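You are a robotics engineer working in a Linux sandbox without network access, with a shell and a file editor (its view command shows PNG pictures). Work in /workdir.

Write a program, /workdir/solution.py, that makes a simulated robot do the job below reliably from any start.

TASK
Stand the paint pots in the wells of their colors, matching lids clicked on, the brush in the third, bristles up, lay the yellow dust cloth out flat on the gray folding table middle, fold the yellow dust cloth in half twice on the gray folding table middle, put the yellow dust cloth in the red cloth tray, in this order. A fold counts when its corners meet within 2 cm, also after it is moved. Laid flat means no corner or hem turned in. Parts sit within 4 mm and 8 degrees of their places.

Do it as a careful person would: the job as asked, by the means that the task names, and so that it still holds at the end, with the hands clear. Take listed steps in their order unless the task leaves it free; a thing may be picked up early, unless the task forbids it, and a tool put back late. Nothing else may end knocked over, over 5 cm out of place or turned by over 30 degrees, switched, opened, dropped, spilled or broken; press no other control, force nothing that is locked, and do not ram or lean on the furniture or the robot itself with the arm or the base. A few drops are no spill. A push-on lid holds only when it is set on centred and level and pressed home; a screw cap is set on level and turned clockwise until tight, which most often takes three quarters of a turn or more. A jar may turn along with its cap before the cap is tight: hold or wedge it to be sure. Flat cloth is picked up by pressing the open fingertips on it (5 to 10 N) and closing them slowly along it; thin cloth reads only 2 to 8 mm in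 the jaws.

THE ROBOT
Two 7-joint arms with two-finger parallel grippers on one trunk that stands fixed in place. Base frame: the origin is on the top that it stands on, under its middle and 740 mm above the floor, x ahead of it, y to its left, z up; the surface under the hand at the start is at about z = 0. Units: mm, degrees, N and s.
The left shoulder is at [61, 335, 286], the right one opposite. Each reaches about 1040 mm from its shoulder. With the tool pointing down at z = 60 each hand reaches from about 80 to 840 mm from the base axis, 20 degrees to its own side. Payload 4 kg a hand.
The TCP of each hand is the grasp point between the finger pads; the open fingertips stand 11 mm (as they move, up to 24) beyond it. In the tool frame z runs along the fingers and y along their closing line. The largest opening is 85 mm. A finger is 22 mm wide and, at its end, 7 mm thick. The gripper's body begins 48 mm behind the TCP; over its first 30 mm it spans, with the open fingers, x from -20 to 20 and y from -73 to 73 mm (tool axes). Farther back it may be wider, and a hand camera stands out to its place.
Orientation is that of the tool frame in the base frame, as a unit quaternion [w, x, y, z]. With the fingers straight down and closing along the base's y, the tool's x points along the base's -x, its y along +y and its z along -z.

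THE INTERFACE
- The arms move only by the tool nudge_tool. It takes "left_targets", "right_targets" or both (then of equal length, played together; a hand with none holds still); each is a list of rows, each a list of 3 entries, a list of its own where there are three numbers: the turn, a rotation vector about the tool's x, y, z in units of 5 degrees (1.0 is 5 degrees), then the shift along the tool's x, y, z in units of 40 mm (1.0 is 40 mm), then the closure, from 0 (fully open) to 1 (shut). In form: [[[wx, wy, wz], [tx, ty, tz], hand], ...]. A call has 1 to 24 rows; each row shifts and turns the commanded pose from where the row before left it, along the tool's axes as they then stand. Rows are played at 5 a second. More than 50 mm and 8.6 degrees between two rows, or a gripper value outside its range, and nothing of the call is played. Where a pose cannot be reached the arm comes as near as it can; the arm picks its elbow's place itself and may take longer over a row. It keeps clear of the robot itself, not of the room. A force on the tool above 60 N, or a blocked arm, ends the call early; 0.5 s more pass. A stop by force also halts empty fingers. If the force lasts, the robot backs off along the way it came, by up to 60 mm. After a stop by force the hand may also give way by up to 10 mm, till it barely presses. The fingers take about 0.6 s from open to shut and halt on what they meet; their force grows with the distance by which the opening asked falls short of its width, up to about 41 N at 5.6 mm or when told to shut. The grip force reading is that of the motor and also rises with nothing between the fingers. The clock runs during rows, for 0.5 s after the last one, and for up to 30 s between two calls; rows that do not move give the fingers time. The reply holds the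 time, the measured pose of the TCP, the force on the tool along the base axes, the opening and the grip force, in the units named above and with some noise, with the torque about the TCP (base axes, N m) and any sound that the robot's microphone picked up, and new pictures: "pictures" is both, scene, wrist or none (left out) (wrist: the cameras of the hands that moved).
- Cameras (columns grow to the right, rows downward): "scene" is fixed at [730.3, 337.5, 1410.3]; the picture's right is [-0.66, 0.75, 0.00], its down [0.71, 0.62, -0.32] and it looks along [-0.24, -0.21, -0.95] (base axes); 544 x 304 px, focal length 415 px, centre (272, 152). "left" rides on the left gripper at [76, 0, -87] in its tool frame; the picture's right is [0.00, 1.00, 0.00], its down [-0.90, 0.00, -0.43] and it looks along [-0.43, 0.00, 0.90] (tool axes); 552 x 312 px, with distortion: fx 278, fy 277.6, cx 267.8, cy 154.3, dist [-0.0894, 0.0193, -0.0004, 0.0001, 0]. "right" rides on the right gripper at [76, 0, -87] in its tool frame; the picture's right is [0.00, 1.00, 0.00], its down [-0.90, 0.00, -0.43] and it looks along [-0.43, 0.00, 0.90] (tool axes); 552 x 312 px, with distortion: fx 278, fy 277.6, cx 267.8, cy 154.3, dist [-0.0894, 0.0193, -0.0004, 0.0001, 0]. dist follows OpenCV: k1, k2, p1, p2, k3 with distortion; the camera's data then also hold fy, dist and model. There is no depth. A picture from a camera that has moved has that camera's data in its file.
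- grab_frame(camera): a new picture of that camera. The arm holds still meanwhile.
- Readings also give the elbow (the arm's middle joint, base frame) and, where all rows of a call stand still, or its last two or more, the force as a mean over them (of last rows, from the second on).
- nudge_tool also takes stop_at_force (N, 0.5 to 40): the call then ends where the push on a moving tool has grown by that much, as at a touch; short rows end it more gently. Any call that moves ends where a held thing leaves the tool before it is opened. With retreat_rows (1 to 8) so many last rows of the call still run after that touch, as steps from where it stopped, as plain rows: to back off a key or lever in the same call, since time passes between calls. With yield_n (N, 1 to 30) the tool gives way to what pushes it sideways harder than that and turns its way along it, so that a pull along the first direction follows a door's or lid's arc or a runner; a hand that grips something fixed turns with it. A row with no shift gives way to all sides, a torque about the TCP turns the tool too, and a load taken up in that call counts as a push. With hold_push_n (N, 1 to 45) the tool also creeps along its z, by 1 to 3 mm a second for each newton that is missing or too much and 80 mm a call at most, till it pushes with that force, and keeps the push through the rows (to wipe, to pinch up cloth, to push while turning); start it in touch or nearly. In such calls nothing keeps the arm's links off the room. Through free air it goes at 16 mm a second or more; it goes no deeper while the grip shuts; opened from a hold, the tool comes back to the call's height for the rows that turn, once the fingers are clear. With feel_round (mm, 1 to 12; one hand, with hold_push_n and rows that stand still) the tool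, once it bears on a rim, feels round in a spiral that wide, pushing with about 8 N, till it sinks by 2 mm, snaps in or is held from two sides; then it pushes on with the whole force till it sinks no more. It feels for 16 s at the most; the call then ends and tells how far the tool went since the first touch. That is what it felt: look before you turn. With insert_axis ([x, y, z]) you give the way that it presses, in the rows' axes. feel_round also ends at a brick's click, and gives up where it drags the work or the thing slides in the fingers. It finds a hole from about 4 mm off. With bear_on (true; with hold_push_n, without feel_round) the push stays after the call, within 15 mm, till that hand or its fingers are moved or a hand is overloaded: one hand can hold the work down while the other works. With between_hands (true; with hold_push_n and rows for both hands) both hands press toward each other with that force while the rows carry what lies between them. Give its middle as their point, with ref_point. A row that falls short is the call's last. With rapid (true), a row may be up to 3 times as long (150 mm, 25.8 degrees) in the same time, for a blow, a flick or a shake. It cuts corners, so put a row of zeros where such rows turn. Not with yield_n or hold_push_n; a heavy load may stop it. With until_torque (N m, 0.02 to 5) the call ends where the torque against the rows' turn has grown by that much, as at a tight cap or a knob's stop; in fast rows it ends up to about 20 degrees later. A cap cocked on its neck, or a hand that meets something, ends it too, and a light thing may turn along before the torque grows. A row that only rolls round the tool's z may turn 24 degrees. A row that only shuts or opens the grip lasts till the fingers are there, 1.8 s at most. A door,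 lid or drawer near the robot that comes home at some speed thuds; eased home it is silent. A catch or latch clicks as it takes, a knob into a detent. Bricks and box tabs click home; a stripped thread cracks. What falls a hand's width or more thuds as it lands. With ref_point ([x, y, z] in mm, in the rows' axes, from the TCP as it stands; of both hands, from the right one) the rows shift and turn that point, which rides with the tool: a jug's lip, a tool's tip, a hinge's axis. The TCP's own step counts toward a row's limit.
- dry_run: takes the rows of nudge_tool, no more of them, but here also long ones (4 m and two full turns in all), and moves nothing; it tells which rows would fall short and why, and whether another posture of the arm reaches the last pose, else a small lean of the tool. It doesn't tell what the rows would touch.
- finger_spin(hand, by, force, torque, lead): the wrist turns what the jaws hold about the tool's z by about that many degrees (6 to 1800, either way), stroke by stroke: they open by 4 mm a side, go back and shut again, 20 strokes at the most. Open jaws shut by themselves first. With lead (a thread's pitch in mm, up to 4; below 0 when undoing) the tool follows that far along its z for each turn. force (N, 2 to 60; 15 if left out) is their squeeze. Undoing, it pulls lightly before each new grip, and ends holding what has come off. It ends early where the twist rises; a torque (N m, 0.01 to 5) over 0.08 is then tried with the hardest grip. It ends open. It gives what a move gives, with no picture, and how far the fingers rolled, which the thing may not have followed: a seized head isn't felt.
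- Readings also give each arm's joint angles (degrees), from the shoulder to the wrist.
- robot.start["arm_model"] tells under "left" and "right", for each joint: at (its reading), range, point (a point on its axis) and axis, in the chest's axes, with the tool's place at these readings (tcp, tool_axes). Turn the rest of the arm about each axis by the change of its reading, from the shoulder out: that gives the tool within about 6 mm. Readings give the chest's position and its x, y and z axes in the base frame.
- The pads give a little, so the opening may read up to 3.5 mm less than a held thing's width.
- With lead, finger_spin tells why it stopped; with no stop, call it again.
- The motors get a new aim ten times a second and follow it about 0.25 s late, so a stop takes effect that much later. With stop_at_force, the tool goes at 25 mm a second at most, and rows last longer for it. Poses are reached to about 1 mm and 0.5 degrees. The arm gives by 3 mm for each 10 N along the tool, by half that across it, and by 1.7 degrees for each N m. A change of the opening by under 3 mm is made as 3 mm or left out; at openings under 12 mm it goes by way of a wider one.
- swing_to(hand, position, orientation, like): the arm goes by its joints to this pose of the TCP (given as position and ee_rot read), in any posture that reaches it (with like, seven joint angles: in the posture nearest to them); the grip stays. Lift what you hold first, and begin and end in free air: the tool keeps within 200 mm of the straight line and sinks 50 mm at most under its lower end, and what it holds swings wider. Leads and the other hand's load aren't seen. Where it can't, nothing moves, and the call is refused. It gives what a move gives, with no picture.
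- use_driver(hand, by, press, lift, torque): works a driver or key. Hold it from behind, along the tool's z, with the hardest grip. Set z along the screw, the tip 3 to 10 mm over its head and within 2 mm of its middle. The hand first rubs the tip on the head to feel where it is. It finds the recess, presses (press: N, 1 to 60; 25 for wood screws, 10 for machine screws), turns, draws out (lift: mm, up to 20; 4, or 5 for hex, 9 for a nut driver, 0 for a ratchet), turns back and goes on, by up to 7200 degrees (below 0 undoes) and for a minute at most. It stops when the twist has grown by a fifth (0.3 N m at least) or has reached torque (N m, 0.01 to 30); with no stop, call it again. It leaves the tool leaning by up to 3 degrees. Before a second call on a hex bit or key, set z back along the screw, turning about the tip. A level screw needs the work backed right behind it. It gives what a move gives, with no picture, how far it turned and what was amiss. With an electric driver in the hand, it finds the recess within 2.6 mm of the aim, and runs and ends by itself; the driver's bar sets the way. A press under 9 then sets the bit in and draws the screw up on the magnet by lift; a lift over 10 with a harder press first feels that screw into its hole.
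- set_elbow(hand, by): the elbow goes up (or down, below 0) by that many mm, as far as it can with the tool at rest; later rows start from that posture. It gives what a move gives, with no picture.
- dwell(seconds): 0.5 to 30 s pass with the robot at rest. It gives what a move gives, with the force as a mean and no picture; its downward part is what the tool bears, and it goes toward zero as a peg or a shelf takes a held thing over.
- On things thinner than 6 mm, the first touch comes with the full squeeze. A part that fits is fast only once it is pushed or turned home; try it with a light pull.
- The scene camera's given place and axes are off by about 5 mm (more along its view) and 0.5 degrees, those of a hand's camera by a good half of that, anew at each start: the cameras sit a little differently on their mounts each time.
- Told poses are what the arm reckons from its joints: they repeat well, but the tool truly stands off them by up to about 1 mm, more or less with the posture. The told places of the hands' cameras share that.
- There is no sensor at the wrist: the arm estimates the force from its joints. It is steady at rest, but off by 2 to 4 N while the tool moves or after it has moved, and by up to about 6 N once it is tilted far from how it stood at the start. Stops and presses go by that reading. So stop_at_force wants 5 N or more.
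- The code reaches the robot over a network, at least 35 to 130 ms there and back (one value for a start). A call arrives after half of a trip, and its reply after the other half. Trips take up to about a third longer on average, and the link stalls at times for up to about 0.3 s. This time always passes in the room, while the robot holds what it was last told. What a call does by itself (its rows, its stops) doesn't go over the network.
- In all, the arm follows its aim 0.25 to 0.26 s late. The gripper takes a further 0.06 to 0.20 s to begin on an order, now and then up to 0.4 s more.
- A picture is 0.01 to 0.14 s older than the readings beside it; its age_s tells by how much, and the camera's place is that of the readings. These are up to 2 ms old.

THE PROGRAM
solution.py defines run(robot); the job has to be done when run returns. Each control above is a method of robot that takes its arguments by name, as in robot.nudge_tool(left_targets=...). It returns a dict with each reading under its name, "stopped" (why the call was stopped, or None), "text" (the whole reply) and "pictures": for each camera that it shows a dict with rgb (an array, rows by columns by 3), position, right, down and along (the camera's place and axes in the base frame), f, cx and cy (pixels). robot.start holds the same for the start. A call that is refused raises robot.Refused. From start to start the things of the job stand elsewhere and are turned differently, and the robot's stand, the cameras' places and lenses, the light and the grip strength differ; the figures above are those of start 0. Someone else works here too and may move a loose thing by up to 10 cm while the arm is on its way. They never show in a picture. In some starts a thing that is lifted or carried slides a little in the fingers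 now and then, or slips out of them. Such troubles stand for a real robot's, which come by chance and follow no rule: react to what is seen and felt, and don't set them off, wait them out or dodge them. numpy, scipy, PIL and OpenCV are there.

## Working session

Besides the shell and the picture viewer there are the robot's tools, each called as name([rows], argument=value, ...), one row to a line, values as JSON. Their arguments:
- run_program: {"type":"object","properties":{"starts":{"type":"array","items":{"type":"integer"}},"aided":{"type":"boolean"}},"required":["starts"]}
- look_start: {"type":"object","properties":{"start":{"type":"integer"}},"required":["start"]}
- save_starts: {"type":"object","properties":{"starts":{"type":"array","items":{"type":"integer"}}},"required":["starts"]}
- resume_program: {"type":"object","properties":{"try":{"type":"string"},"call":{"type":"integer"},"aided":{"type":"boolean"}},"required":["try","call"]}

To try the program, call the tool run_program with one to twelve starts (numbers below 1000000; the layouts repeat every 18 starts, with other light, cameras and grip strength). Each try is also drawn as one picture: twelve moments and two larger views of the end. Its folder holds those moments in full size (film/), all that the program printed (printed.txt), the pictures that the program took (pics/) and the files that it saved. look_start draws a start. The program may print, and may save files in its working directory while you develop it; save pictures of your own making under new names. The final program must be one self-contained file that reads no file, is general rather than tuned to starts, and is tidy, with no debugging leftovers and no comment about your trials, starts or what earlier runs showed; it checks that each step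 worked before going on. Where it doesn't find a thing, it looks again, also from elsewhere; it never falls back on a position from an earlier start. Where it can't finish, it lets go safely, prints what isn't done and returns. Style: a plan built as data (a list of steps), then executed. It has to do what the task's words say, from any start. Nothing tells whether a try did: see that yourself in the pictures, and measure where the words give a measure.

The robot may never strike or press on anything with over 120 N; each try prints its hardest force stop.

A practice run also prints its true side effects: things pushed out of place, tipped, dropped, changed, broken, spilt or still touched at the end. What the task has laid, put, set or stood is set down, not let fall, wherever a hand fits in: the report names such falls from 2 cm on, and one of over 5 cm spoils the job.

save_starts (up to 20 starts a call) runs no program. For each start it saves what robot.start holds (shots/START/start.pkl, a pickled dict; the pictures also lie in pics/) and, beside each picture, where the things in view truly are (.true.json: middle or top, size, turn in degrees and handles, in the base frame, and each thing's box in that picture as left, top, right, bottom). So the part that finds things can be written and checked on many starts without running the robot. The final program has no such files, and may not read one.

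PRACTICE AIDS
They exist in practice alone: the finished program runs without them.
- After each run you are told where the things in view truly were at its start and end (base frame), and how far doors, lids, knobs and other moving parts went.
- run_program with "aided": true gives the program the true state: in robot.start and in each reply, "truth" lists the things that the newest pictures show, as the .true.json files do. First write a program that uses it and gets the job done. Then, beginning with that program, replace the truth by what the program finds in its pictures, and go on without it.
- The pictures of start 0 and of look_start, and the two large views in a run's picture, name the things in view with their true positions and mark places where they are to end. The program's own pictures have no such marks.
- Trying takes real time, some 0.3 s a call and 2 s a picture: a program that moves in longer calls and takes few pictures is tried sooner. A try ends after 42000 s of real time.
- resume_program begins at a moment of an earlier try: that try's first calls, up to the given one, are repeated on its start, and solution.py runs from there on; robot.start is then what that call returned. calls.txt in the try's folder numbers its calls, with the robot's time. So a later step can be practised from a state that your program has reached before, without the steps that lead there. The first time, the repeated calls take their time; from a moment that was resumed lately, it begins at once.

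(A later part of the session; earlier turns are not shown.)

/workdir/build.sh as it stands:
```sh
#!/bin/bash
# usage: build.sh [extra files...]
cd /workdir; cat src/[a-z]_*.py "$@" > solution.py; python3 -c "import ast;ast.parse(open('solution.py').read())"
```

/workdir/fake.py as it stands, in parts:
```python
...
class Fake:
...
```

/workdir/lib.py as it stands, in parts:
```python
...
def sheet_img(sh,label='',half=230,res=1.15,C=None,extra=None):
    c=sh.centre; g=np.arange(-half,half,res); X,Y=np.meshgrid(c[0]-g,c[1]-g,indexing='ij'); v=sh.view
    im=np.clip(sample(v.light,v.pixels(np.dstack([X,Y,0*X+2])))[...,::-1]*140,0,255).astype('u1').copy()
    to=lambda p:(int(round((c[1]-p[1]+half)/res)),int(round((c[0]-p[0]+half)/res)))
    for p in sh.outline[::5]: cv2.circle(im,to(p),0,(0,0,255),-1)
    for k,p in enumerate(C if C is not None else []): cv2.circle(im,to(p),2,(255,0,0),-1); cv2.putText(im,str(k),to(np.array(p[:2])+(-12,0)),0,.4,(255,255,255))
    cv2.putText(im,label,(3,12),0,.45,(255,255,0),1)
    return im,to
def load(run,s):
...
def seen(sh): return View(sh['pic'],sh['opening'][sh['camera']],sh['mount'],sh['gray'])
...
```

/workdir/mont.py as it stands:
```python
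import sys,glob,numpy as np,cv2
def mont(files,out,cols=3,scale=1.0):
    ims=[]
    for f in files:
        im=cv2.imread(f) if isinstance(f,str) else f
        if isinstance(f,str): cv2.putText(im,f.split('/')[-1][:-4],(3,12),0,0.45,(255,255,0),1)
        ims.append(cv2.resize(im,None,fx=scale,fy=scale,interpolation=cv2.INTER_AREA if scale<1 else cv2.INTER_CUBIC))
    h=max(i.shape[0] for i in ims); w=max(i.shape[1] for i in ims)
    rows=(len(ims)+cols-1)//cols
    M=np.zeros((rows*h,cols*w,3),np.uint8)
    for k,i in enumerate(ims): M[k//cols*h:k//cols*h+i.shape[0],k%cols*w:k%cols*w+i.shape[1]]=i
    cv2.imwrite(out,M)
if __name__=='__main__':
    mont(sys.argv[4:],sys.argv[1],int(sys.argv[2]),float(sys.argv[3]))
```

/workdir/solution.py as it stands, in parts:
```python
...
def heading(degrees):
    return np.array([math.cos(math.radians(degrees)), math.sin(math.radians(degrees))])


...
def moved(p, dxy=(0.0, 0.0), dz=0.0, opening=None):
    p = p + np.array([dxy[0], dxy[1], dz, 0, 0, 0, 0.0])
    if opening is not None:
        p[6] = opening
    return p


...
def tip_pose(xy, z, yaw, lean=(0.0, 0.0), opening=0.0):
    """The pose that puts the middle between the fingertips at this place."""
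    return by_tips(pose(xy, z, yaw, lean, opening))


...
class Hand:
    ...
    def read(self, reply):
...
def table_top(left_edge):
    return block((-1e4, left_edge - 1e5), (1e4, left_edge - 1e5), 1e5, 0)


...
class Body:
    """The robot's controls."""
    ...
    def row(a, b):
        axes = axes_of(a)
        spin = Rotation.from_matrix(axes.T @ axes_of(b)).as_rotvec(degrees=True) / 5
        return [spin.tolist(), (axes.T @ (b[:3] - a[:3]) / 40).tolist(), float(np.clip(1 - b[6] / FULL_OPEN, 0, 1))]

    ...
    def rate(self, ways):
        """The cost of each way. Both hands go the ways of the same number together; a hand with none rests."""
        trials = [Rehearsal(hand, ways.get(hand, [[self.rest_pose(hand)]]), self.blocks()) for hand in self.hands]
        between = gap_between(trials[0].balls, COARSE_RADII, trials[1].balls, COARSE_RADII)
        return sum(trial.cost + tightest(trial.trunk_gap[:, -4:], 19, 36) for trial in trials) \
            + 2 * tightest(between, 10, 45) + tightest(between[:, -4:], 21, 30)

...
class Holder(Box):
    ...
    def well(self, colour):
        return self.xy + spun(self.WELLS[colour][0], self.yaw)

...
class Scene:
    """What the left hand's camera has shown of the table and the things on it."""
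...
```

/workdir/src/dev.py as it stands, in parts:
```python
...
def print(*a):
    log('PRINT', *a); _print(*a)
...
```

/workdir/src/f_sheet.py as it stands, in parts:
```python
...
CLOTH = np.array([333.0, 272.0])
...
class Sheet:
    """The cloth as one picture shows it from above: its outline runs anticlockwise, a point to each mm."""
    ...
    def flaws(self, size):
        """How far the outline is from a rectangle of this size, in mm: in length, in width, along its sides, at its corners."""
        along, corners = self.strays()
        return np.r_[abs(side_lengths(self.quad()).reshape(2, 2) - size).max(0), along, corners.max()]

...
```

```bash
cd /workdir; cat src/dev.py src/dev2.py src/x13.py; cat lib.py; cat t_fake.py; cat /tmp/t_dev.py; cat ev3.sh; cat /tmp/ed.py; cat t_o.py
```

```text
# ---------------------------------------------------------------- DEV
import pickle, time, os, sys, traceback
np.set_printoptions(precision=1, suppress=True, linewidth=200)
_play, _swing = Body.play, Body.swing
START = int(os.getcwd().split('start')[-1].split('_')[0]) if 'start' in os.getcwd().split('/')[-1] else -1
def log(*a):
    with open('log.txt', 'a') as f: _print(*a, file=f)
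_print = print
def print(*a):
    log('PRINT', *a); _print(*a)
def _state(self, h, want):
    log('    ', h.side[0], ' '.join(f'{v:.1f}' for v in h.pose), '| err', ' '.join(f'{v:.1f}' for v in (h.pose - want)[:4]), '| F', ' '.join(f'{v:.1f}' for v in h.force), '| T', ' '.join(f'{v:.2f}' for v in np.array(self.reply[h.side + '_ft_torque']) @ axes_of(h.pose)), '| q', *np.degrees(h.joints).round().astype(int))
def _text(self):
    extra = [l for l in self.reply['text'].split('\n') if not l.startswith(('left', 'right', 'chest', 'clock', 'stopped', 'stops so'))]
    if extra: log('     TEXT', extra)
def _who(n=2):
    f, names = sys._getframe(n), []
    while f and len(names) < 3: names.append(f.f_code.co_name); f = f.f_back
    return '<'.join(names)
def _logged(self, path, **o):
    t = time.time(); want = dict(zip(path.hands, path.ends()))
    r = _play(self, path, **o)
    log(f"[{self.reply['clock']:.1f}] {_who()} rows {len(path.rows[path.hands[0]])-1} real {time.time()-t:.0f} {o or ''} {(r or '')[:110]}")
    for h in path.hands: _state(self, h, want[h])
    _text(self)
    return r
def _swung(self, hand, goal):
    t = time.time(); r = _swing(self, hand, goal)
    log(f"[{self.reply['clock']:.1f}] SWING real {time.time()-t:.0f} {r or ''}"); _state(self, hand, goal); _text(self)
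    return r
_arrived = Body.arrived
def _elbowed(self, goals):
    q = {h: h.joints.copy() for h in goals}; t = self.reply['clock']; r = _arrived(self, goals)
    if t != self.reply['clock'] or not r: log(f"[{self.reply['clock']:.1f}] ELBOW", '' if r else 'ASTRAY', *[f'{h.side} {np.degrees(q[h]).round()} -> {np.degrees(h.joints).round()}' for h in goals])
    return r
Body.play, Body.swing, Body.arrived = _logged, _swung, _elbowed
SHOTS = []
class Spy:
    """keeps every picture with the truth beside it"""
    def __init__(self, robot): self.r = robot; self.scene = None; self.tag = ''
    def __getattr__(self, n): return getattr(self.r, n)
    def grab_frame(self, camera):
        r = self.r.grab_frame(camera=camera); T = {t['name']: t for t in r.get('truth', [])}; sc = self.scene
        sh = dict(n=len(SHOTS), tag=self.tag or _who(3), camera=camera, pic=r['pictures'][camera], truth=T, opening={h.side: h.opening for h in sc.body.hands}, poses={h.side: h.pose.copy() for h in sc.body.hands},
                  mount=sc.mount.copy(), gray=sc.gray, pose=sc.hand.pose.copy(), clock=sc.body.reply['clock'])
        SHOTS.append(dict(truth=T, tag=sh['tag'])); self.tag = ''
        with open('shots.pk', 'ab') as f: pickle.dump(sh, f)
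        c = T.get('yellow dust cloth')
        log('SHOT', sh['n'], sh['tag'], *(('CLOTH', np.array(c['own_corners']).astype(int).tolist(), 'open', c['lies_open'], 'top', c['top_z']) if c else ()))
        return r
def spied(robot):
    spy = Spy(robot); init = Scene.__init__
    def __init__(self, body): init(self, body); spy.scene = self
    Scene.__init__ = __init__
    return spy
def last(name):
    return next((s['truth'][name] for s in SHOTS[::-1] if name in s['truth']), None)
class Cap(BaseException): pass
_run, _take = run, Body.take
def _capped(self, reply):
    r = _take(self, reply)
    if reply['clock'] > CAP: raise Cap()
    return r
Body.take = _capped
LAY = {}
def cloth_line(tag):
    c = SHOTS[-1]['truth'].get('yellow dust cloth')
    if not c: return f'{tag} no truth'
    C = np.array(c['own_corners']); d = lambda i, j: int(round(np.linalg.norm(C[i] - C[j])))
    D = {f'{i}{j}': d(i, j) for i, j in ((0, 3), (1, 2), (0, 1), (2, 3), (0, 2), (1, 3))}
    if max(D.values()) < 90:
        ds = f'SPREAD {max(D.values())}'
        if len(LAY.get('order', ())) == 4:
            R = C[LAY['order']]; C = R; ds += f" T{LAY['top']}"
            if 'frame' in LAY: X = ((R[:, :2] - R[1, :2]) @ LAY['frame']).round().astype(int); ds += f' OB,IT,OT-IB {X[[0, 2, 3]].tolist()}'.replace(', ', ',')
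    else: ds = ' '.join(f'{k}:{v}' for k, v in D.items() if (v < 70 or min(D.values()) >= 70) and (c['lies_open'] < .8 or k not in ('02', '13')))
    return f"{tag} n{len(SHOTS) - 1} open {c['lies_open']} top {c['top_z']:.0f} z {str(C[:, 2].astype(int).tolist()).replace(' ', '')} {ds}"
def watch(cls, name, shoot=None, show=None, before=None):
    f = getattr(cls, name)
    def g(self, *a, **k):
        if before: before(self, *a)
        r = f(self, *a, **k)
        cams = shoot(self, *a) if shoot else ()
        for cam in cams:
            self.body.robot.tag = name; self.body.robot.grab_frame(camera=cam)
        log('EV', round(self.body.reply['clock']), name, show(self, r, *a) if show else '', cloth_line('|') if cams or name == 'see' else '')
        return r
    setattr(cls, name, g)
def _sheet(self, s, *a):
    size = CLOTH if s.area > 60000 or a[0] > 400 else HALF if s.area > 34000 else QUARTER; l = s.flaws(size).round().astype(int); q = s.quad(); L = side_lengths(q).round().astype(int).tolist()
    return f"{'' if s.whole else 'PART '}{L} w{s.flaws(size)[2]:.1f} c{s.flaws(size)[3]:.1f}".replace(', ', ',')
def _at(grips):
    c = last('yellow dust cloth'); C = np.array(c['own_corners'])[:, :2] if c else np.zeros((4, 2))
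    return ' '.join(f'{np.argmin(d)}@{d.min():.0f}' for g in grips for d in [np.linalg.norm(C - g.xy, axis=1)])
def _before(self, fl, force, *more):
    h = fl.hold; c = last('yellow dust cloth'); LAY['at'] = _at(h.grips) if isinstance(h, Lay) else ''
    if not isinstance(h, Lay) and c:
        C = np.array(c['own_corners'])[:, :2]; k = fl.part(0)[0]; u = heading(fl.course - (k[6, 3] - k[0, 3])); back = [i for i in range(4) if (C[i] - C.mean(0)) @ u < 0]
        if force < 12: LAY['top'] = back
        else:
            top = LAY['top']; LAY['order'] = [i for t, b in ((1, 0), (0, 0), (0, 1), (1, 1)) for i in range(4) if (i in top) == t and (i in back) == b]
            u = heading(fl.course); toward = unit(tip_of(fl.part(0)[1][-1])[:2] - tip_of(k[-1])[:2]); LAY['frame'] = np.c_[u, toward]
_both = lambda s, fl, *a: [h.side for h in fl.keys]
_open = lambda s, r, fl, *a: str([h.opening for h in fl.keys])
watch(ClothWork, 'see', show=_sheet)
watch(ClothHandler, 'pinch', lambda s, fl, f: _both(s, fl) if isinstance(fl.hold, Lay) else (), before=_before, show=lambda s, r, fl, f: f'{"" if isinstance(fl.hold, Lay) else "F1 " if f < 12 else "F2 "}{r} {"".join(h.side[0] for h in fl.keys)} o{fl.hold.grips[0].opening:.0f} {LAY["at"]} span {fl.hold.span:.0f} cost {fl.cost:.0f} at {fl.shape.mean(0).round().astype(int)} c{fl.course:.0f}')
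watch(ClothWork, 'wings', show=lambda s, r, fl: str(r.round().tolist()).replace('.0', '').replace(' ', '') + cloth_line(' |'))
watch(ClothHandler, 'glide', lambda s, fl: _both(s, fl)[:1], show=_open)
watch(ClothHandler, 'put_back')
watch(ClothHandler, 'change_span', show=lambda s, r, fl, g: f'taut {fl.hold.span + g:.0f} gain {g:.0f}')
watch(ClothWork, 'smooth_corners')
watch(ClothHandler, 'drag', before=lambda *a: LAY.pop('frame', 0))
_out = Body.play_out
def _outed(self, path):
    r = _out(self, path); who = _who(2)
    if who.startswith('stow') and tip_of(path.ends()[0])[2] < 60:
        for h in path.hands: self.robot.tag = 'in ' + who.split('<')[0]; self.robot.grab_frame(camera=h.side)
        log('EV', who.split('<')[0], [h.opening for h in path.hands], 'LEFT' if r else '', cloth_line('|'))
    elif r: log('EV left the tool', who)
    return r
Body.play_out = _outed
_execute = execute
def execute(plan, body):
    undone = _execute(plan, body)
    while not undone:
        log('EV', round(body.reply['clock']), 'ALL DONE', cloth_line('|')); _print('ALL DONE at', body.reply['clock'])
        if body.reply['clock'] > CAP - 200: break
        undone = _execute(plan[6:], body)
    return undone
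def run(robot):
    vary(LIST.index(START) if START in LIST else 0)
    try: _run(spied(robot))
    except Cap: log('EV CAP'); _print('CAP')
    except Exception: log('CRASH', traceback.format_exc()); _print('CRASH')
LIST = []
CAP = 1200
def vary(V):
    pass
import glob,pickle,numpy as np,cv2
from mont import mont
exec(''.join(open(f).read() for f in sorted(glob.glob('/workdir/src/[a-z]_*.py'))))
np.set_printoptions(precision=2,suppress=True,linewidth=200)
STARTS=(12,28,48,46,84,64,120,138,156,174,192,210)
def shots(run,s): return pickle.load(open(f'/workdir/runs/{run}_start{s}/shots.pkl','rb'))
def gray_of(S):
    sh=S[0]; v=View(sh['pic'],85,np.zeros(6),np.ones(3)); g,_,ok=v.plan(0,(500,340),140,5); return np.median(sample(v.rgb,v.pixels(np.dstack([g,0*g[...,0]])))[ok],0)
def view_of(sh,gray,mount=np.zeros(6)): return View(sh['pic'],sh['opening'][sh['camera']],mount,gray)
def canvas(v,k=2,gain=110): return cv2.resize(np.clip(v.light[...,::-1]*gain,0,255).astype('u1'),None,fx=k,fy=k,interpolation=cv2.INTER_CUBIC)
def dots(im,px,col=(255,0,0),k=2,r=1):
    for p in np.reshape(px,(-1,2)): cv2.circle(im,tuple(np.round(((p+.5)*k-.5)*16).astype(int).tolist()),r*16,col,-1,cv2.LINE_AA,4)
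def all_parts(): return [Pot('green paint pot','green'),Pot('cream paint pot','cream'),Lid('green pot lid','green'),Lid('cream pot lid','cream'),Brush('stubby touch-up brush','handle')]
def layout(n):
    import json; T={}
    for f in glob.glob(f'/workdir/shots/{n%18}/**/*.true.json',recursive=True):
        d=json.load(open(f)); d=d if isinstance(d,list) else d.get('things',d)
        for t in d: T[t['name']]=t
    return T
def sheet_img(sh,label='',half=230,res=1.15,C=None,extra=None):
    c=sh.centre; g=np.arange(-half,half,res); X,Y=np.meshgrid(c[0]-g,c[1]-g,indexing='ij'); v=sh.view
    im=np.clip(sample(v.light,v.pixels(np.dstack([X,Y,0*X+2])))[...,::-1]*140,0,255).astype('u1').copy()
    to=lambda p:(int(round((c[1]-p[1]+half)/res)),int(round((c[0]-p[0]+half)/res)))
    for p in sh.outline[::5]: cv2.circle(im,to(p),0,(0,0,255),-1)
    for k,p in enumerate(C if C is not None else []): cv2.circle(im,to(p),2,(255,0,0),-1); cv2.putText(im,str(k),to(np.array(p[:2])+(-12,0)),0,.4,(255,255,255))
    cv2.putText(im,label,(3,12),0,.45,(255,255,0),1)
    return im,to
def load(run,s):
    out=[]
    with open(f'/workdir/runs/{run}_start{s}/shots.pk','rb') as f:
        while True:
            try: out.append(pickle.load(f))
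            except EOFError: break
    for sh in out:
        if sh['gray'] is None and len(out)>1: sh['gray']=out[1]['gray']
    return out
def seen(sh): return View(sh['pic'],sh['opening'][sh['camera']],sh['mount'],sh['gray'])
def starts_of(run): return sorted(int(d.split('start')[1]) for d in glob.glob(f'/workdir/runs/{run}_start*') if d.split('start')[1].isdigit())
import sys,os,time,pickle
os.environ['OMP_NUM_THREADS']='1'
import lib,numpy as np,cv2
from fake import Fake
src=open('solution.py').read()
HV={}
for L,items in pickle.load(open('heaps.pk','rb')).items():
    v=lib.View.__new__(lib.View); v.__dict__=items[0][1]; HV[L]=v
for n in map(int,sys.argv[1:]):
    M={}; exec(src,M); globals().update({k:v for k,v in M.items() if k in 'Body Scene ClothWork ClothHandler rectangle spun Trouble table_top Sheet Corner bearing unit tip_of apart'.split()})
    r=Fake(n,M); b=Body(r); sc=Scene(b); T=r.T; hc=np.array(T['pot holder']['centre'][:2]); sc.middle=hc-(400,34); b.table=table_top(sc.middle[1]+450)
    sc.holder.xy=hc; sc.tray.xy=np.array(T['red cloth tray']['centre'][:2]); sc.tray.yaw=T['red cloth tray']['yaw']; sc.tray.find=lambda *a:True
    for p in sc.parts.values(): p.xy=sc.holder.well(p.colour); p.foot=47 if 'lid' in p.name else 5
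    st=dict(poly=None,lays=0,t=time.time()); hv=HV.get(n%18); C=np.array(T['yellow dust cloth']['own_corners'])[:,:2]; LAYS=int(os.environ.get('LAYS',1))
    if hv is None: st['poly']=C
    class V:
        def plan(s,z,centre,reach,step):
            if st['poly'] is None: return hv.plan(z,centre,reach,step)
            line=np.arange(-reach,reach+.5); g=np.stack(np.meshgrid(centre[0]+line,centre[1]+line,indexing='ij'),-1); m=np.zeros(g.shape[:2],'u1')
            cv2.fillPoly(m,[np.round(st['poly']-g[0,0])[:,::-1].astype('i4')],1)
            return g,(m[...,None]*np.array([0,.24,-1.3])).astype('f4'),np.ones(m.shape,bool)
    sc.shoot=V
    W=ClothWork(sc); H=W.handler; glide,drag,pinch,tf=H.glide,H.drag,H.pinch,W.tray_flight; out=[]
    def _glide(p):
        glide(p); Q=p.shape; h=p.hold
        if h.body is None: st['poly']=rectangle(Q.mean(0),p.course,h.length+4,h.width+(3 if h.width>200 else 0))
        elif len(h.grips)==2:
            w=272 if h.width<300 else 332; P=rectangle(Q.mean(0),p.course,604-w,w); st['lays']+=1
            if st['lays']<LAYS or h.span<235: P=np.vstack([P[0]+(P[3]-P[0])*.1,P[0]+(P[1]-P[0])*.15,P[1:]])
            st['poly']=P
        else: st['poly']=np.array([(Q[0]+Q[1])/2,Q[0]*.4+Q[3]*.6,(Q[2]+Q[3])/2,Q[1]*.6+Q[2]*.4])
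    def _pinch(p,force):
        hold=p.hold; k='fold' if hold.body is None else f'{len(hold.grips)}c s{hold.span:.0f}'
        at=''.join(f' {np.argmin(d)}@{d.min():.0f}' for g in hold.grips for d in [np.linalg.norm(C-g.xy,axis=1)]) if st['poly'] is None else ''
        out.append(f"{k}{at}: {p.cost:.0f} at {p.shape.mean(0).round().astype(int)} c{p.course:.0f} o{H.outside(p.shape):.2f} {time.time()-st['t']:.0f}s"); st['t']=time.time()
        pinch(p,force); return np.array([5.,5.] if force>12 else [2.5]*len(hold.grips))
    W.wings=lambda fl: np.full((2,2,2),100.)
    def _drag(c,g): drag(c,g); st['poly']=g
    def _tf():
        k,o=tf(); st['poly']=rectangle(sc.tray.xy,sc.tray.yaw,168,139); out.append(f'tray:{b.rate({b.left:k[None]})[0]:.0f}'); return k,o
    H.glide,H.pinch,H.drag,W.tray_flight=_glide,_pinch,_drag,_tf
    sw=r.swing_to
    def _sw(**k):
        f=sys._getframe(2); names=[]; g=f.f_locals.get('goals'); hs=f.f_locals['self'].hands
        while f and len(names)<5: names.append(f.f_code.co_name); f=f.f_back
        out.append('SWING'+(f"\n {k['hand']} {names[2:]} from {[(h.aim[:6].round().astype(int).tolist(),np.degrees(h.joints).round().astype(int).tolist()) for h in hs]} to {[(h.side,p[:6].round().astype(int).tolist()) for h,p in g.items()]}\n" if os.environ.get('V') else '')); return sw(**k)
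    r.swing_to=_sw; pat=H.pat
    def _pat(*a,**k):
        t=r.r['clock']; pat(*a,**k)
        if t==r.r['clock']: out.append('NOPAT')
        elif len(a[0]) not in (10,6,1): out.append('split')
    H.pat=_pat
    try:
        seq=dict(h=(W.lay_flat,W.fold_once,W.lay_flat,W.fold_once),q=(W.lay_flat,W.fold_once,W.fold_again,W.lay_flat),t=(W.lay_flat,W.fold_once,W.fold_again,W.stow,W.lay_flat))
        for f in seq.get(os.environ.get('SEQ'),(W.lay_flat,W.fold_once,W.press_crease,W.fold_again,W.stow)): f()
    except M['Trouble'] as t: out.append(f'TROUBLE {t}')
    print(n,'' if hv else '(true)',sc.middle.astype(int),round(r.r['clock']),'s |',' | '.join(out),flush=True)
import sys,os
sys.path.insert(0,'/workdir')
src=open('/workdir/t_fake.py').read().replace("src=open('solution.py').read()","src=open('solution.py').read()").replace("b=Body(r);","os.chdir('/tmp/fk'); b=Body(M['spied'](r));").replace("sc.shoot=V","sc.shoot=lambda:(b.robot.grab_frame('left'),V())[1]")
os.makedirs('/tmp/fk',exist_ok=True)
exec(src)
#!/bin/bash
run=$1; shift
for s in "$@"; do echo "== $s L$((s%18))"; grep -E "^(EV|PRINT|CRASH)" runs/${run}_start$s/log.txt | sed 's/^EV //' | grep -vE "^[0-9]+ (glide|pat|drag) |^stow" | awk '/ pinch /{sub(/ \|.*/,"")} /change_span/{printf "   %s %s", $4, $6; getline; } {print}' | sed -E 's/ open [0-9.]+ top/ t/; s/ cost / $/; s/ span / s/; s/ z \[[-0-9,]*\]//; s/ 0[123]:[0-9]{3}//g; s/ [12][23]:[0-9]{3}//g; s/ +\|/|/; s/ +$//' | cut -c1-150; done
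def sub(p,old,new):
    s=open(p).read(); assert s.count(old)==1,(p,s.count(old),old[:70]); open(p,'w').write(s.replace(old,new))
def cut(p,a,b,new):
    s=open(p).read(); assert s.count(a)==1,(p,s.count(a),a); i=s.index(a); j=s.index(b,i) if b else len(s); open(p,'w').write(s[:i]+new+s[j:])
"""t_o.py RUN cols res start:n,n -> ortho views"""
import sys
from lib import *
run,cols,res=sys.argv[1],int(sys.argv[2]),float(sys.argv[3]); ims=[]
for a in sys.argv[4:]:
    s,ns=a.split(':'); S=load(run,s)
    for n in ns.split(','):
        sh=S[int(n)]; v=seen(sh); C=np.array(sh['truth']['yellow dust cloth']['own_corners']); z=Sheet(v,C.mean(0)[:2]); z.view=v
        ims.append(sheet_img(z,f'{s}:{n}',half=float(__import__("os").environ.get('H',235)),res=res,C=C)[0])
mont(ims,'v/a.png',cols)
```

```bash
cd /workdir
cat > t_el.py <<'E'
import numpy as np, sys
from scipy import optimize
# strip: far end at x=0, lying along +x; hand at (x,z), cloth leaves the fingertips along lean lam (toward +x) 
L=262; N=26; h=L/N
def shape(a): return np.r_[0,np.cumsum(h*np.cos(a))], np.r_[0,np.cumsum(h*np.sin(a))]
def solve(a0,hx,hz,lam,c):
    B=c**3; end=np.radians(90+lam)
    def E(a):
        x,z=shape(a); d=np.diff(np.r_[a,end]); k=60.
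        pen=np.minimum(z,0)
        e=B/h/2*(d**2).sum()+h*z.sum()+k/2*(pen**2).sum()+k/2*((x[-1]-hx)**2+(z[-1]-hz)**2)
        gz=h+k*pen; gz[-1]+=k*(z[-1]-hz); gx=np.zeros(N+1); gx[-1]=k*(x[-1]-hx)
        Gz=np.cumsum(gz[::-1])[::-1][1:]; Gx=np.cumsum(gx[::-1])[::-1][1:]
        g=h*(Gz*np.cos(a)-Gx*np.sin(a)); g-=B/h*d; g[1:]+=B/h*d[:-1]
        return e,g
    r=optimize.minimize(E,a0,jac=True,method='L-BFGS-B',options=dict(maxiter=4000,ftol=1e-14,gtol=1e-4)); a=r.x; x,z=shape(a)
    H=60*(x[-1]-hx); Nf=-60*np.minimum(z,0).sum(); i=np.argmax(x); top=z[i+2:]
    return a,H,Nf,x.max(),(top.min() if len(top) else 99), np.degrees(a[-1])-90
for c in (24,32):
  for mu in (0.0,0.15,0.3):
    print('c',c,'mu',mu)
    a=np.r_[np.zeros(N//2),np.full(N-N//2,np.pi/2)]
    for hx in (170,150,130,110,90,70,50,35,25,14):
        lam=np.interp(hx,(14,70,130,170),(48,40,15,0))
        best=None; b=a
        for hz in np.arange(190,4,-3.):
            if np.hypot(hx-0,hz)>L-2 or np.hypot(hx-135,hz)>140: continue
            b,H,Nf,xm,gap,ang=solve(b if best else a,hx,hz,lam,c); best=(hz,H,Nf,xm,gap)
            if H<=mu*Nf: break
        a=b; print(f'  x {hx} z {best[0]:.0f} H {best[1]:.0f} N {best[2]:.0f} fold at {best[3]:.0f} gap {best[4]:.0f}')
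E
time python3 t_el.py
```

```text
c 24 mu 0.0
  x 170 z 133 H -19 N 108 fold at 170 gap 99
  x 150 z 139 H -4 N 115 fold at 150 gap 99
  x 130 z 19 H -1 N 264 fold at 189 gap 11
  x 110 z 16 H -1 N 249 fold at 178 gap 7
  x 90 z 16 H -0 N 236 fold at 168 gap 4
  x 70 z 19 H -1 N 225 fold at 156 gap 2
  x 50 z 40 H -1 N 210 fold at 142 gap 8
  x 35 z 55 H -0 N 198 fold at 129 gap 8
  x 25 z 67 H -0 N 188 fold at 119 gap 9
  x 14 z 70 H -4 N 178 fold at 107 gap -0
c 24 mu 0.15
  x 170 z 133 H -19 N 108 fold at 170 gap 99
  x 150 z 139 H -4 N 115 fold at 150 gap 99
  x 130 z 139 H 8 N 126 fold at 139 gap 67
  x 110 z 136 H 16 N 139 fold at 136 gap 46
  x 90 z 130 H 21 N 150 fold at 133 gap 36
  x 70 z 121 H 23 N 160 fold at 132 gap 35
  x 50 z 109 H 22 N 170 fold at 128 gap 33
  x 35 z 97 H 17 N 178 fold at 125 gap 27
  x 25 z 85 H 10 N 182 fold at 121 gap 23
  x 14 z 70 H -4 N 178 fold at 107 gap -0
c 24 mu 0.3
  x 170 z 133 H -19 N 108 fold at 170 gap 99
  x 150 z 139 H -4 N 115 fold at 150 gap 99
  x 130 z 139 H 8 N 126 fold at 139 gap 67
  x 110 z 136 H 16 N 139 fold at 136 gap 46
  x 90 z 130 H 21 N 150 fold at 133 gap 36
  x 70 z 121 H 23 N 160 fold at 132 gap 35
  x 50 z 109 H 22 N 170 fold at 128 gap 33
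  x 35 z 97 H 17 N 178 fold at 125 gap 27
  x 25 z 85 H 10 N 182 fold at 121 gap 23
  x 14 z 70 H -4 N 178 fold at 107 gap -0
c 32 mu 0.0
  x 170 z 133 H -15 N 110 fold at 170 gap 99
  x 150 z 139 H -0 N 118 fold at 151 gap 127
  x 130 z 22 H -0 N 315 fold at 188 gap 17
  x 110 z 22 H -1 N 289 fold at 178 gap 16
  x 90 z 22 H -0 N 268 fold at 167 gap 15
  x 70 z 19 H -1 N 252 fold at 156 gap 12
  x 50 z 19 H -1 N 239 fold at 146 gap 9
  x 35 z 19 H -1 N 230 fold at 137 gap 7
  x 25 z 22 H -0 N 224 fold at 133 gap 8
  x 14 z 25 H -1 N 218 fold at 126 gap 7
c 32 mu 0.15
  x 170 z 133 H -15 N 110 fold at 170 gap 99
  x 150 z 139 H -0 N 118 fold at 151 gap 127
  x 130 z 139 H 13 N 132 fold at 142 gap 67
  x 110 z 91 H 31 N 208 fold at 162 gap 37
  x 90 z 94 H 30 N 202 fold at 153 gap 36
  x 70 z 91 H 30 N 200 fold at 145 gap 33
  x 50 z 91 H 28 N 196 fold at 136 gap 38
  x 35 z 97 H 27 N 189 fold at 127 gap 38
  x 25 z 85 H 24 N 195 fold at 126 gap 31
  x 14 z 70 H 19 N 201 fold at 124 gap 30
c 32 mu 0.3
  x 170 z 133 H -15 N 110 fold at 170 gap 99
  x 150 z 139 H -0 N 118 fold at 151 gap 127
  x 130 z 139 H 13 N 132 fold at 142 gap 67
  x 110 z 136 H 22 N 144 fold at 138 gap 57
  x 90 z 130 H 28 N 156 fold at 135 gap 47
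  x 70 z 121 H 30 N 169 fold at 133 gap 47
  x 50 z 109 H 30 N 180 fold at 130 gap 38
  x 35 z 97 H 27 N 189 fold at 127 gap 38
  x 25 z 85 H 24 N 195 fold at 126 gap 31
  x 14 z 70 H 19 N 201 fold at 124 gap 30
real	0m3.297s
user	0m5.940s
sys	0m0.096s
```

```bash
cd /workdir; cat fake.py; sed -n 1,140p src/e_parts.py
```

```text
"""A kinematic stand-in for the robot, to check plans offline."""
import pickle,numpy as np
from scipy.spatial.transform import Rotation
class Fake:
    class Refused(Exception): pass
    def __init__(s,n,M,truth=None):
        import glob,json
        s.start=pickle.load(open(f'/workdir/shots/{n%18}/start.pkl','rb')); s.M=M
        T={}
        for f in glob.glob(f'/workdir/shots/{n%18}/**/*.true.json',recursive=True):
            d=json.load(open(f)); d=d if isinstance(d,list) else d.get('things',d)
            for t in d: T[t['name']]=t
        s.T=T; s.start['truth']=list(T.values()); s.r=dict(s.start); s.r['text']=''; s.r['stopped']=None; s.r['clock']=0.
        s.h={k:M['Hand'](k,s.start) for k in('left','right')}
        s.st={k:[h.pose[:3].copy(),M['axes_of'](h.pose),h.joints.copy(),85.] for k,h in s.h.items()}
    def out(s):
        for k,(p,R,q,w) in s.st.items():
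            t,A,_,_=s.h[k].model.forward(q[None]); x,y,z,ww=Rotation.from_matrix(A[0]).as_quat()
            s.r.update({k+'_position':t[0],k+'_ee_rot':[ww,x,y,z],k+'_joint angles':np.degrees(q),k+'_gripper_width':max(w,3.5)})
        return dict(s.r)
    def nudge_tool(s,left_targets=None,right_targets=None,**o):
        for k,rows in(('left',left_targets),('right',right_targets)):
            if rows is None: continue
            assert 1<=len(rows)<=24
            p,R,q,w=s.st[k]
            for a,t,c in rows:
                assert np.linalg.norm(a)*5<=8.6 and np.linalg.norm(t)*40<=50,(a,t)
                p=p+R@np.array(t)*40; R=R@Rotation.from_rotvec(np.array(a)*5,degrees=True).as_matrix(); w=85*(1-c)
                q=s.h[k].model.follow(q[None],s.M['pose_of'](p,R,0,w)[None],12)[0][0]
            s.st[k]=[p,R,q,w]
        s.r['clock']+=len(left_targets or right_targets)*.2+.6
        return s.out()
    def _up(s,k):
        p,R,q,w=s.st[k]; s.h[k].read(s.out()); m=s.h[k].model; P=s.h[k].pose[None]; q=q[None].copy(); s.raises=getattr(s,'raises',0)+1
        for i in range(200):
            tcp,_,pts,ax=m.forward(q); J=np.concatenate([np.cross(ax,tcp[:,None]-pts),200*ax],2)[0].T; n=np.linalg.svd(J)[2][-1]
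            z=lambda q:m.forward(q)[2][0,3,2]; best=max((m.follow(q+d*n*.03,P,3)[0] for d in(1,-1)),key=z)
            if z(best)<z(q)+.01 or np.any(np.abs(np.degrees(best[0]))>m.limits[:,1]): break
            q=best
        s.st[k][2]=q[0]
    def set_elbow(s,hand,by): s._up(hand); s.r['clock']+=2; return s.out()
    def swing_to(s,hand,position,orientation,like):
        w,x,y,z=orientation; s.st[hand][:3]=np.array(position),Rotation.from_quat([x,y,z,w]).as_matrix(),np.radians(like); s.r['clock']+=6; return s.out()
    def grab_frame(s,camera): return dict(pictures=s.start['pictures'],truth=list(s.T.values()),text='')


# ---------------------------------------------------------------- looking about

SURVEY = (((430, 330), 450, 0), ((640, 300), 450, 0), ((540, 20), 430, -20))
FURTHER = (((560, 440), 340, 30), ((700, 160), 340, -10), ((340, 400), 340, 20), ((400, 130), 340, -20),
           ((700, 420), 340, 10), ((480, -120), 380, -40), ((260, 60), 400, -20))
HALF_TABLE = np.array([540.0, 450.0])


class Scene:
    """What the left hand's camera has shown of the table and the things on it."""

    def __init__(self, body):
        self.body, self.hand = body, body.left
        self.mount, self.gray = np.zeros(6), None
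        self.holder, self.tray = Holder(), Tray()
        self.parts = {part.name: part for part in (
            Pot("cream pot", "cream"), Pot("green pot", "green"), Lid("cream lid", "cream"), Lid("green lid", "green"),
            Brush("brush", "handle"))}
        self.seated, self.heap, self.middle = [], [], None
        body.things = self.blocks

    def blocks(self, without=()):
        things = [thing for thing in (self.holder, self.tray, *self.parts.values()) if thing not in without]
        return [piece for thing in things if thing.xy is not None for piece in thing.blocks] + self.heap

    def shoot(self, hand=None):
        hand = hand or self.hand
        picture = self.body.robot.grab_frame(camera=hand.side)["pictures"][hand.side]
        view = View(picture, hand.opening, self.mount * (hand is self.hand), np.ones(3) if self.gray is None else self.gray)
        if self.gray is None:
            colours = view.plan(0, view.place, 150, 5)[1].reshape(-1, 3)
            shade, red, blue = np.median(colours, 0)
            self.gray = np.exp(shade + np.array([red, 0, blue]))
            view.balance(self.gray)
        return view

    def look(self, xy, height, yaw=None, tilt=CAMERA_TILT, ahead=0.0):
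        """A picture from above with this place so far ahead of its middle, taken in an easy pose near the one asked for."""
        hand = self.hand
        yaw = hand.outward(xy) / 2 if yaw is None else yaw
        options = np.array(list(itertools.product((0, -25, 25, -50, 50, -80, 80), (0, -8, 8, -16, 16, -24), (0, -40))))
        poses = np.array([view_pose(xy[:2] - heading(yaw + turn) * ahead, height + lower, yaw + turn, tilt + more)
                          for turn, more, lower in options])
        costs = self.body.rate({hand: poses[:, None]}) + ((options / [50, 12, 40]) ** 2).sum(1)
        self.body.travel({hand: poses[np.argmin(costs)]})
        self.body.play(Path(hand).wait(1))
        return self.shoot()

    def follow_holder(self, view):
        seen = self.holder.find(view)
        for part in self.seated if seen else ():
            part.xy = self.holder.well(part.colour)
        return seen

    def assign(self, parts, views, near, reach, foot=0.0):
        """Seeks these parts round a place, no two of them on one spot; gives those that were found."""
        grid = np.mgrid[-reach:reach:4.0, -reach:reach:4.0].reshape(2, -1).T + near[:2]
        taken = [piece for thing in (self.holder, *self.parts.values()) if thing not in parts and thing.xy is not None
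                 and not (foot and thing is self.holder) for piece in thing.blocks]
        grid = grid[plan_gap(grid, np.array(taken)).min(1) > 6] if taken else grid
        options = [[(score, xy) for score, xy in sightings(part, views, grid, foot) if score > part.LEAST_MATCH]
                   + [(0.0, None)] for part in parts]

        def worth(choice):
            places = [xy for _, xy in choice if xy is not None]
            return sum(score for score, _ in choice) - any(apart(a, b) < 32 for a, b in itertools.combinations(places, 2))

        found = []
        for part, (_, xy) in zip(parts, max(itertools.product(*options), key=worth)):
            if xy is not None:
                part.xy, part.foot = xy, foot
                found.append(part)
        return found

    def mark_heap(self, views):
        """Notes where the crumpled cloth lies, to keep clear of it."""
        cells = np.zeros((0, 2))
        for view in views:
            grid, colours, seen = view.plan(10, (320, 80), 360, 6)
            cells = np.vstack([cells, grid[opened((likeness(colours, "yellow") > 0.4) & seen, 1)]])
        spots, counts = np.unique(np.round(cells / 45) * 45, axis=0, return_counts=True)
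        self.heap = [block(xy, xy, 20, 35) for xy in spots[counts > 30]]

    def survey(self):
        """Finds the table's edges and all that stands on it, and learns how the camera sits."""
        body, parts = self.body, list(self.parts.values())
        body.travel({self.hand: view_pose(*SURVEY[0]), body.right: body.rest_pose(body.right)})
        views, calibrated = [], False
        for count, spot in enumerate(SURVEY + FURTHER, 1):
            views.append(self.look(*spot))
            for box in (self.holder, self.tray):
                if box.xy is None or apart(box.xy, views[-1].place) < 200:
                    box.find(views[-1], views[-1].place, 400)
            if count < len(SURVEY) or self.holder.xy is None:
                continue
            if not calibrated:
                calibrated = self.calibrate()
                for view in views:
                    view.mount(self.mount)
            edges = table_edge(views, 0, (100, 480)), table_edge(views, 1, (280, 680))
            if len(self.assign(parts, views, np.array([520, 200]), 420)) == len(parts) and None not in edges \
                    and self.tray.xy is not None:
                break
        if self.holder.xy is None or None in edges:
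            raise Trouble("the pot holder or the table's edges were not found")
        self.middle = np.array(edges) - HALF_TABLE
        body.table = table_top(edges[1])
        self.mark_heap(views)

    def calibrate(self):
        """Learns how the camera sits from pictures of the holder from four sides."""
        views = []
        for yaw, height, tilt in ((-100, 250, 20), (-10, 240, 25), (80, 250, 20), (10, 250, 5)):
            views.append(self.look(self.holder.xy, height, yaw, tilt))
            self.holder.find(views[-1])
        mount, miss = self.holder.calibrate(views)
        if miss < 1.5:
            self.mount = mount
            views[-1].mount(mount)
            self.holder.find(views[-1])
        return miss < 1.5

    def fallen(self, part, view):
        """How a part lies, if this picture and two closer ones show that it has fallen over; else None."""
        grid, colours, seen = view.plan(part.WIDTH, view.place, 400, 6)
        spots = grid[(likeness(colours, part.colour) > 0.4) & seen][:1500]
        for other in self.parts.values():
            if other is not part and other.xy is not None:
                spots = spots[np.linalg.norm(spots - other.xy, axis=1) > other.WIDTH / 2 + 8]
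        if not part.STRIPES or not len(spots):
            return None
        heights = part.WIDTH / 2 + self.holder.TOP * 0.8 * (plan_gap(spots, np.array(self.holder.blocks)).min(1) < 0)
        lie, score = best_lie(part, [view], np.array([(*xy, z, course, 0) for xy, z in zip(spots, heights) for course in range(0, 360, 20)]))
        if score < 0.66:
            return None
        yaw = min(self.hand.yaws(lie, lie[3]), key=lambda yaw: abs(yaw - self.hand.outward(lie)))
        views = [self.look(lie, 230, yaw, tilt, ahead=20) for tilt in (CAMERA_TILT + 8, -4)]
        lie, score = max((best_lie(part, views, np.array([lie + (0, 0, 0, turn, 0)])) for turn in (0, 180)), key=lambda found: found[1])
```

```bash
cd /workdir; ./build.sh; cat > t_edge.py <<'E'
import sys,os
os.environ['OMP_NUM_THREADS']='1'
import lib,numpy as np
from fake import Fake
M={}; exec(open('solution.py').read(),M); globals().update({k:v for k,v in M.items() if not k.startswith('__')})
np.set_printoptions(precision=0,suppress=True,linewidth=220)
def setup(n):
    r=Fake(n,M); b=Body(r); sc=Scene(b); T=r.T; hc=np.array(T['pot holder']['centre'][:2]); sc.middle=hc-(400,34); b.table=table_top(sc.middle[1]+450)
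    sc.holder.xy=hc; sc.tray.xy=np.array(T['red cloth tray']['centre'][:2]); sc.tray.yaw=T['red cloth tray']['yaw']
    for p in sc.parts.values(): p.xy=sc.holder.well(p.colour); p.foot=47 if 'lid' in p.name else 5
    return r,b,sc
ARC=np.array([(252,4,-70),(240,50,-52),(200,100,-25),(138,122,8),(90,112,28),(55,85,40),(35,52,46),(26,25,48),(24,12,48)],float)
if __name__=='__main__':
  for n in (3,1,4):
    r,b,sc=setup(n); edge=sc.middle[1]+450; print('layout',n,'edge',edge)
    for side in (-90,90):
      for lean in (70,60):
        print(' side',side,'lean',lean)
        for ax in (90,100,110,120):
            out=heading(ax); row=[]
            for x in (280,320,360,400,440,480):
                g=np.array([x,edge+11*abs(out[0])+4]); A=ARC.copy(); A[0,2]=-lean
                keys=np.array([tip_pose(g+out*(a-252),z,ax+side,out*l) for a,z,l in A])
                first=np.array([moved(keys[0],out*55,135,70),moved(keys[0],out*55,0,70),moved(keys[0],opening=70),keys[0]])
                row.append(f"{min(b.rate({b.left:first[None]})[0],999):4.0f}/{min(b.rate({b.left:keys[None]})[0],999):<4.0f}")
            print('   ax',ax,*row)
E
python3 t_edge.py
```

```text
layout 3 edge 500.0
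 side -90 lean 70
   ax 90    0/1       0/0       1/0       1/0     106/0     128/0   
   ax 100    0/0       0/0       0/0       0/0       0/0       0/0   
   ax 110    0/0       0/0       0/0       0/0       0/0       0/0   
   ax 120    0/0       0/0       0/0       0/0       0/1       0/1   
 side -90 lean 60
   ax 90    0/1       0/0       0/0       0/0       0/0       0/0   
   ax 100    0/0       0/0       0/0       0/0       0/0       0/0   
   ax 110    0/0       0/0       0/0       0/0       0/0       0/0   
   ax 120    0/0       0/0       0/0       0/0       0/0       0/1   
 side 90 lean 70
   ax 90    0/488     0/448     1/412     1/382   106/355   128/332 
   ax 100    0/456     0/421     0/391     0/365     0/342     0/323 
   ax 110    0/433     0/402     0/377     0/355     0/335     0/318 
   ax 120    0/417     0/391     0/369     0/349     0/332     0/314 
 side 90 lean 60
   ax 90    0/489     0/449     0/415     0/384     0/358     0/335 
   ax 100    0/457     0/423     0/393     0/367     0/345     0/326 
   ax 110    0/434     0/404     0/379     0/357     0/338     0/321 
   ax 120    0/419     0/393     0/371     0/352     0/334     0/316 
layout 1 edge 550.0
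 side -90 lean 70
   ax 90  125/1     136/0     150/0     168/0     192/0     642/1   
   ax 100    1/0       1/0       1/0       1/0       1/0     110/0   
   ax 110    0/0       0/0       0/0       0/0       0/0       0/0   
   ax 120    0/0       0/0       0/0       0/0       0/0       0/0   
 side -90 lean 60
   ax 90    0/1       0/0       1/0       1/0     112/0     144/0   
   ax 100    0/0       0/0       0/0       0/0       0/0       0/0   
   ax 110    0/0       0/0       0/0       0/0       0/0       0/0   
   ax 120    0/0       0/0       0/0       0/0       0/0       0/0   
 side 90 lean 70
   ax 90  125/495   136/452   150/414   168/381   192/353   728/331 
   ax 100    1/452     1/416     1/385     1/359     1/336   110/317 
   ax 110    0/423     0/393     0/368     0/346     0/327     0/311 
   ax 120    0/403     0/379     0/358     0/339     0/323     0/307 
 side 90 lean 60
   ax 90    0/496     0/453     1/416     1/383   112/356   144/332 
   ax 100    0/454     0/418     0/388     0/362     0/339     0/320 
   ax 110    0/425     0/396     0/370     0/349     0/330     0/313 
   ax 120    0/405     0/381     0/360     0/342     0/325     0/309 
layout 4 edge 600.0
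 side -90 lean 70
   ax 90  208/104   224/1     247/1     999/118   999/160   999/999 
   ax 100  153/0     156/0     162/0     172/0     199/0     806/1   
   ax 110    1/0       1/0       1/0       1/0       1/0       1/0   
   ax 120    0/0       0/0       0/0       0/0       0/0       0/0   
 side -90 lean 60
   ax 90  123/103   136/0     155/0     181/0     229/0     999/1   
   ax 100    1/0       1/0       1/0       1/0     110/0     136/0   
   ax 110    0/0       0/0       0/0       0/0       0/0       0/0   
   ax 120    0/0       0/0       0/0       0/0       0/0       0/0   
 side 90 lean 70
   ax 90  208/605   224/456   247/415   999/497   999/514   999/999 
   ax 100  153/448   156/410   162/378   172/352   199/330   812/314 
   ax 110    1/411     1/382     1/357     1/336     1/318     1/303 
   ax 120    0/388     0/365     0/345     0/328     0/312     0/298 
 side 90 lean 60
   ax 90  123/606   136/457   155/416   181/381   229/353   999/331 
   ax 100    1/449     1/412     1/381     1/354   110/332   136/314 
   ax 110    0/413     0/384     0/360     0/339     0/321     0/305 
   ax 120    0/390     0/367     0/348     0/331     0/315     0/300 
```

```bash
cd /workdir; cat t_lays.py; cat t_l2.py | head -40; cat t_tips.py | head -40
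```

```text
"""t_lays.py RUN..: all two-hand lays with true corners"""
import sys,re,ast,glob,pickle
import numpy as np
rows=[]
if __name__!="__main__": sys.argv=sys.argv[:2]
for run in sys.argv[1:]:
  for d in sorted(glob.glob(f'runs/{run}_start*')):
    L=open(d+'/log.txt').read().split('\n'); C=None; cur=None; sheet=''
    for i,l in enumerate(L):
        m=re.match(r'SHOT (\d+) (.*) CLOTH (\[\[.*\]\]) open ([\d.]+) top ([\d.]+)',l)
        if m: C=np.array(ast.literal_eval(m[3])); n=int(m[1]); op=float(m[4]); top=float(m[5])
        m=re.match(r'EV (\d+) pinch \[([\d. ]+)\] (\w\w) o(\d+) (\d)@(\d+) (\d)@(\d+) span (\d+) cost (\d+) at \[ *(-?\d+) +(-?\d+)\] c(-?\d+)',l)
        if m: cur=dict(run=run,s=d.split('start')[1],t=int(m[1]),held=m[2].split(),hands=m[3],o=int(m[4]),k=(int(m[5]),int(m[7])),dist=(int(m[6]),int(m[8])),span=int(m[9]),cost=int(m[10]),at=(int(m[11]),int(m[12])),course=int(m[13]),before=seen,taut=0,left='')
        if cur and 'put_back' in l and l.startswith('EV'): cur=None
        m=re.search(r'taut (\d+)',l)
        if m and cur: cur['taut']=int(m[1])
        if cur and l.startswith('EV left'): cur['left']='LEFT'
        if re.match(r'EV \d+ see',l) and C is not None:
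            seen=dict(C=C,n=n,op=op,top=top,sheet=' '.join(l.split('|')[0].split()[3:]))
            if cur: cur['after']=seen; rows.append(cur); cur=None
pickle.dump(rows,open('lays.pk','wb'))
def sides(C,k):
    a,b=k; nb=lambda x,y:(2*x-y)%4; d=lambda i,j:np.linalg.norm((C[i]-C[j])[:2])
    nom=lambda i,j:273 if {i,j} in ({0,1},{2,3}) else 335
    return [int(round(d(i,j)-nom(i,j))) for i,j in ((a,b),(a,nb(a,b)),(b,nb(b,a)),(nb(a,b),nb(b,a)))]
if __name__=='__main__':
  good=[r for r in rows if (r['k'][0]-r['k'][1])%2 and max(r['dist'])<43 and min(r['dist'])>22]
  print(len(rows),len(good))
  for r in sorted(good,key=lambda r:(r['span']>280,r['course'],r['k'])):
    a=sides(r['after']['C'],r['k']); ok=min(a)>-9
    print(f"{r['run'][1:]}:{r['s']} n{r['after']['n']} {r['hands']} {r['k'][0]}{r['k'][1]} s{r['span']} t{r['taut']} c{r['course']} b{r['before']['op']:.2f} {'OK' if ok else a} z{r['after']['top']:.0f} {r['left']}".replace(', ',','))
import pickle,numpy as np,collections,sys
rows=pickle.load(open('lays.pk','rb'))
def sides(C,k):
    a,b=k; nb=lambda x,y:(2*x-y)%4; d=lambda i,j:np.linalg.norm((C[i]-C[j])[:2])
    nom=lambda i,j:273 if {i,j} in ({0,1},{2,3}) else 335
    return [int(round(d(i,j)-nom(i,j))) for i,j in ((a,b),(a,nb(a,b)),(b,nb(b,a)),(nb(a,b),nb(b,a)))]
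print(len(rows))
good=[r for r in rows if (r['k'][0]-r['k'][1])%2 and max(r['dist'])<43 and min(r['dist'])>22]
def kind(r):
    a=sides(r['after']['C'],r['k']); 
    if min(a)>-9: return 'OK'
    if min(a)>-20: return 'near'
    if min(a)>-70 and sorted(a)[2]>-20 and a[3]<-15: return 'trailcorner'
    if min(a)>-70 and a[0]>-20 and a[3]>-12: return 'pleat'
    return 'bad'
def tab(name,f):
    D=collections.defaultdict(collections.Counter)
    for r in good: D[f(r)][kind(r)]+=1
    print(name)
    for k in sorted(D): print('  ',k,sum(D[k].values()),dict(D[k]))
tab('run',lambda r:r['run'])
tab('before open',lambda r:(r['run'],'<.6' if r['before']['op']<.6 else '<.9' if r['before']['op']<.9 else '>=.9'))
tab('taut',lambda r:(r['span']>280,min(max((r['taut']-(61 if r['span']>280 else 0))//6*6,240),264)))
tab('course',lambda r:(r['hands'],r['course']//30*30))
for r in good:
    if kind(r) in('pleat','near') and r['run']=='030': print(r['s'],r['after']['n'],r['hands'],r['k'],r['taut'],r['course'],r['at'],'b',r['before']['op'],sides(r['before']['C'],r['k']),'->',sides(r['after']['C'],r['k']),r['after']['top'])
"""history of turned tips: per see-shot, distance of each own corner from the quad corner"""
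import sys,re,ast,glob,pickle
from lib import *
out={}
for run in sys.argv[1:]:
  for s in starts_of(run):
    S=load(run,s); L=open(f'runs/{run}_start{s}/log.txt').read().split('\n'); seq=[]
    for l in L:
        m=re.match(r'EV (\d+) see .*\| n(\d+) open ([\d.]+)',l)
        if m:
            n=int(m[2]); sh=S[n]; C=np.array(sh['truth']['yellow dust cloth']['own_corners'])
            if float(m[3])>0.7:
                try: z=Sheet(seen(sh),C.mean(0)[:2])
                except Trouble: continue
                q=z.quad(); fl=z.strays()[1]; j=[np.argmin(np.linalg.norm(q-c[:2],axis=1)) for c in C]
                seq.append(('see',int(m[1]),n,float(m[3]),[round(apart(q[k],c)) for k,c in zip(j,C)],[round(fl[k]) for k in j],C[:,2].round().astype(int).tolist(),z.strays()[0],side_lengths(q)))
            else: seq.append(('see',int(m[1]),n,float(m[3]),None))
        m=re.match(r'EV (\d+) pinch (F\d )?\[([\d. ]+)\] (\w+) o(\d+) (.*?) span',l)
        if m: seq.append(('pinch',m[2] or '',m[6]))
        if l.startswith('EV') and 'put_back' in l: seq.append(('back',))
    out[run,s]=seq
pickle.dump(out,open('tips.pk','wb'))
```

```bash
cd /workdir; python3 t_lays.py 028 030 031 >/dev/null; cat > t_near.py <<'E'
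import pickle,sys
from lib import *
rows=pickle.load(open('lays.pk','rb')); ims=[]; cache={}
sel=[r for r in rows if 0.8<r['after']['op']]
print(len(rows),len(sel))
out=[]
for r in sel:
    k=(r['run'],r['s'])
    if k not in cache: cache={k:load(*k)}
    sh=cache[k][r['after']['n']]; v=seen(sh); C=np.array(sh['truth']['yellow dust cloth']['own_corners']); z=Sheet(v,C.mean(0)[:2]); z.view=v
    f=z.flaws(CLOTH)
    if np.all(f<(7.5,10,7.5,5.8)): continue
    im,to=sheet_img(z,f"{r['run'][1:]}:{r['s']}:{r['after']['n']} {r['k'][0]}{r['k'][1]} {f.round().astype(int).tolist()}".replace(' ',' ').replace(', ',','),half=225,res=1.9,C=C); out.append(im)
print(len(out)); pickle.dump(out,open('/tmp/near.pk','wb'))
mont(out[:48],'v/a.png',8)
E
python3 t_near.py
```

```text
348 242
185
```

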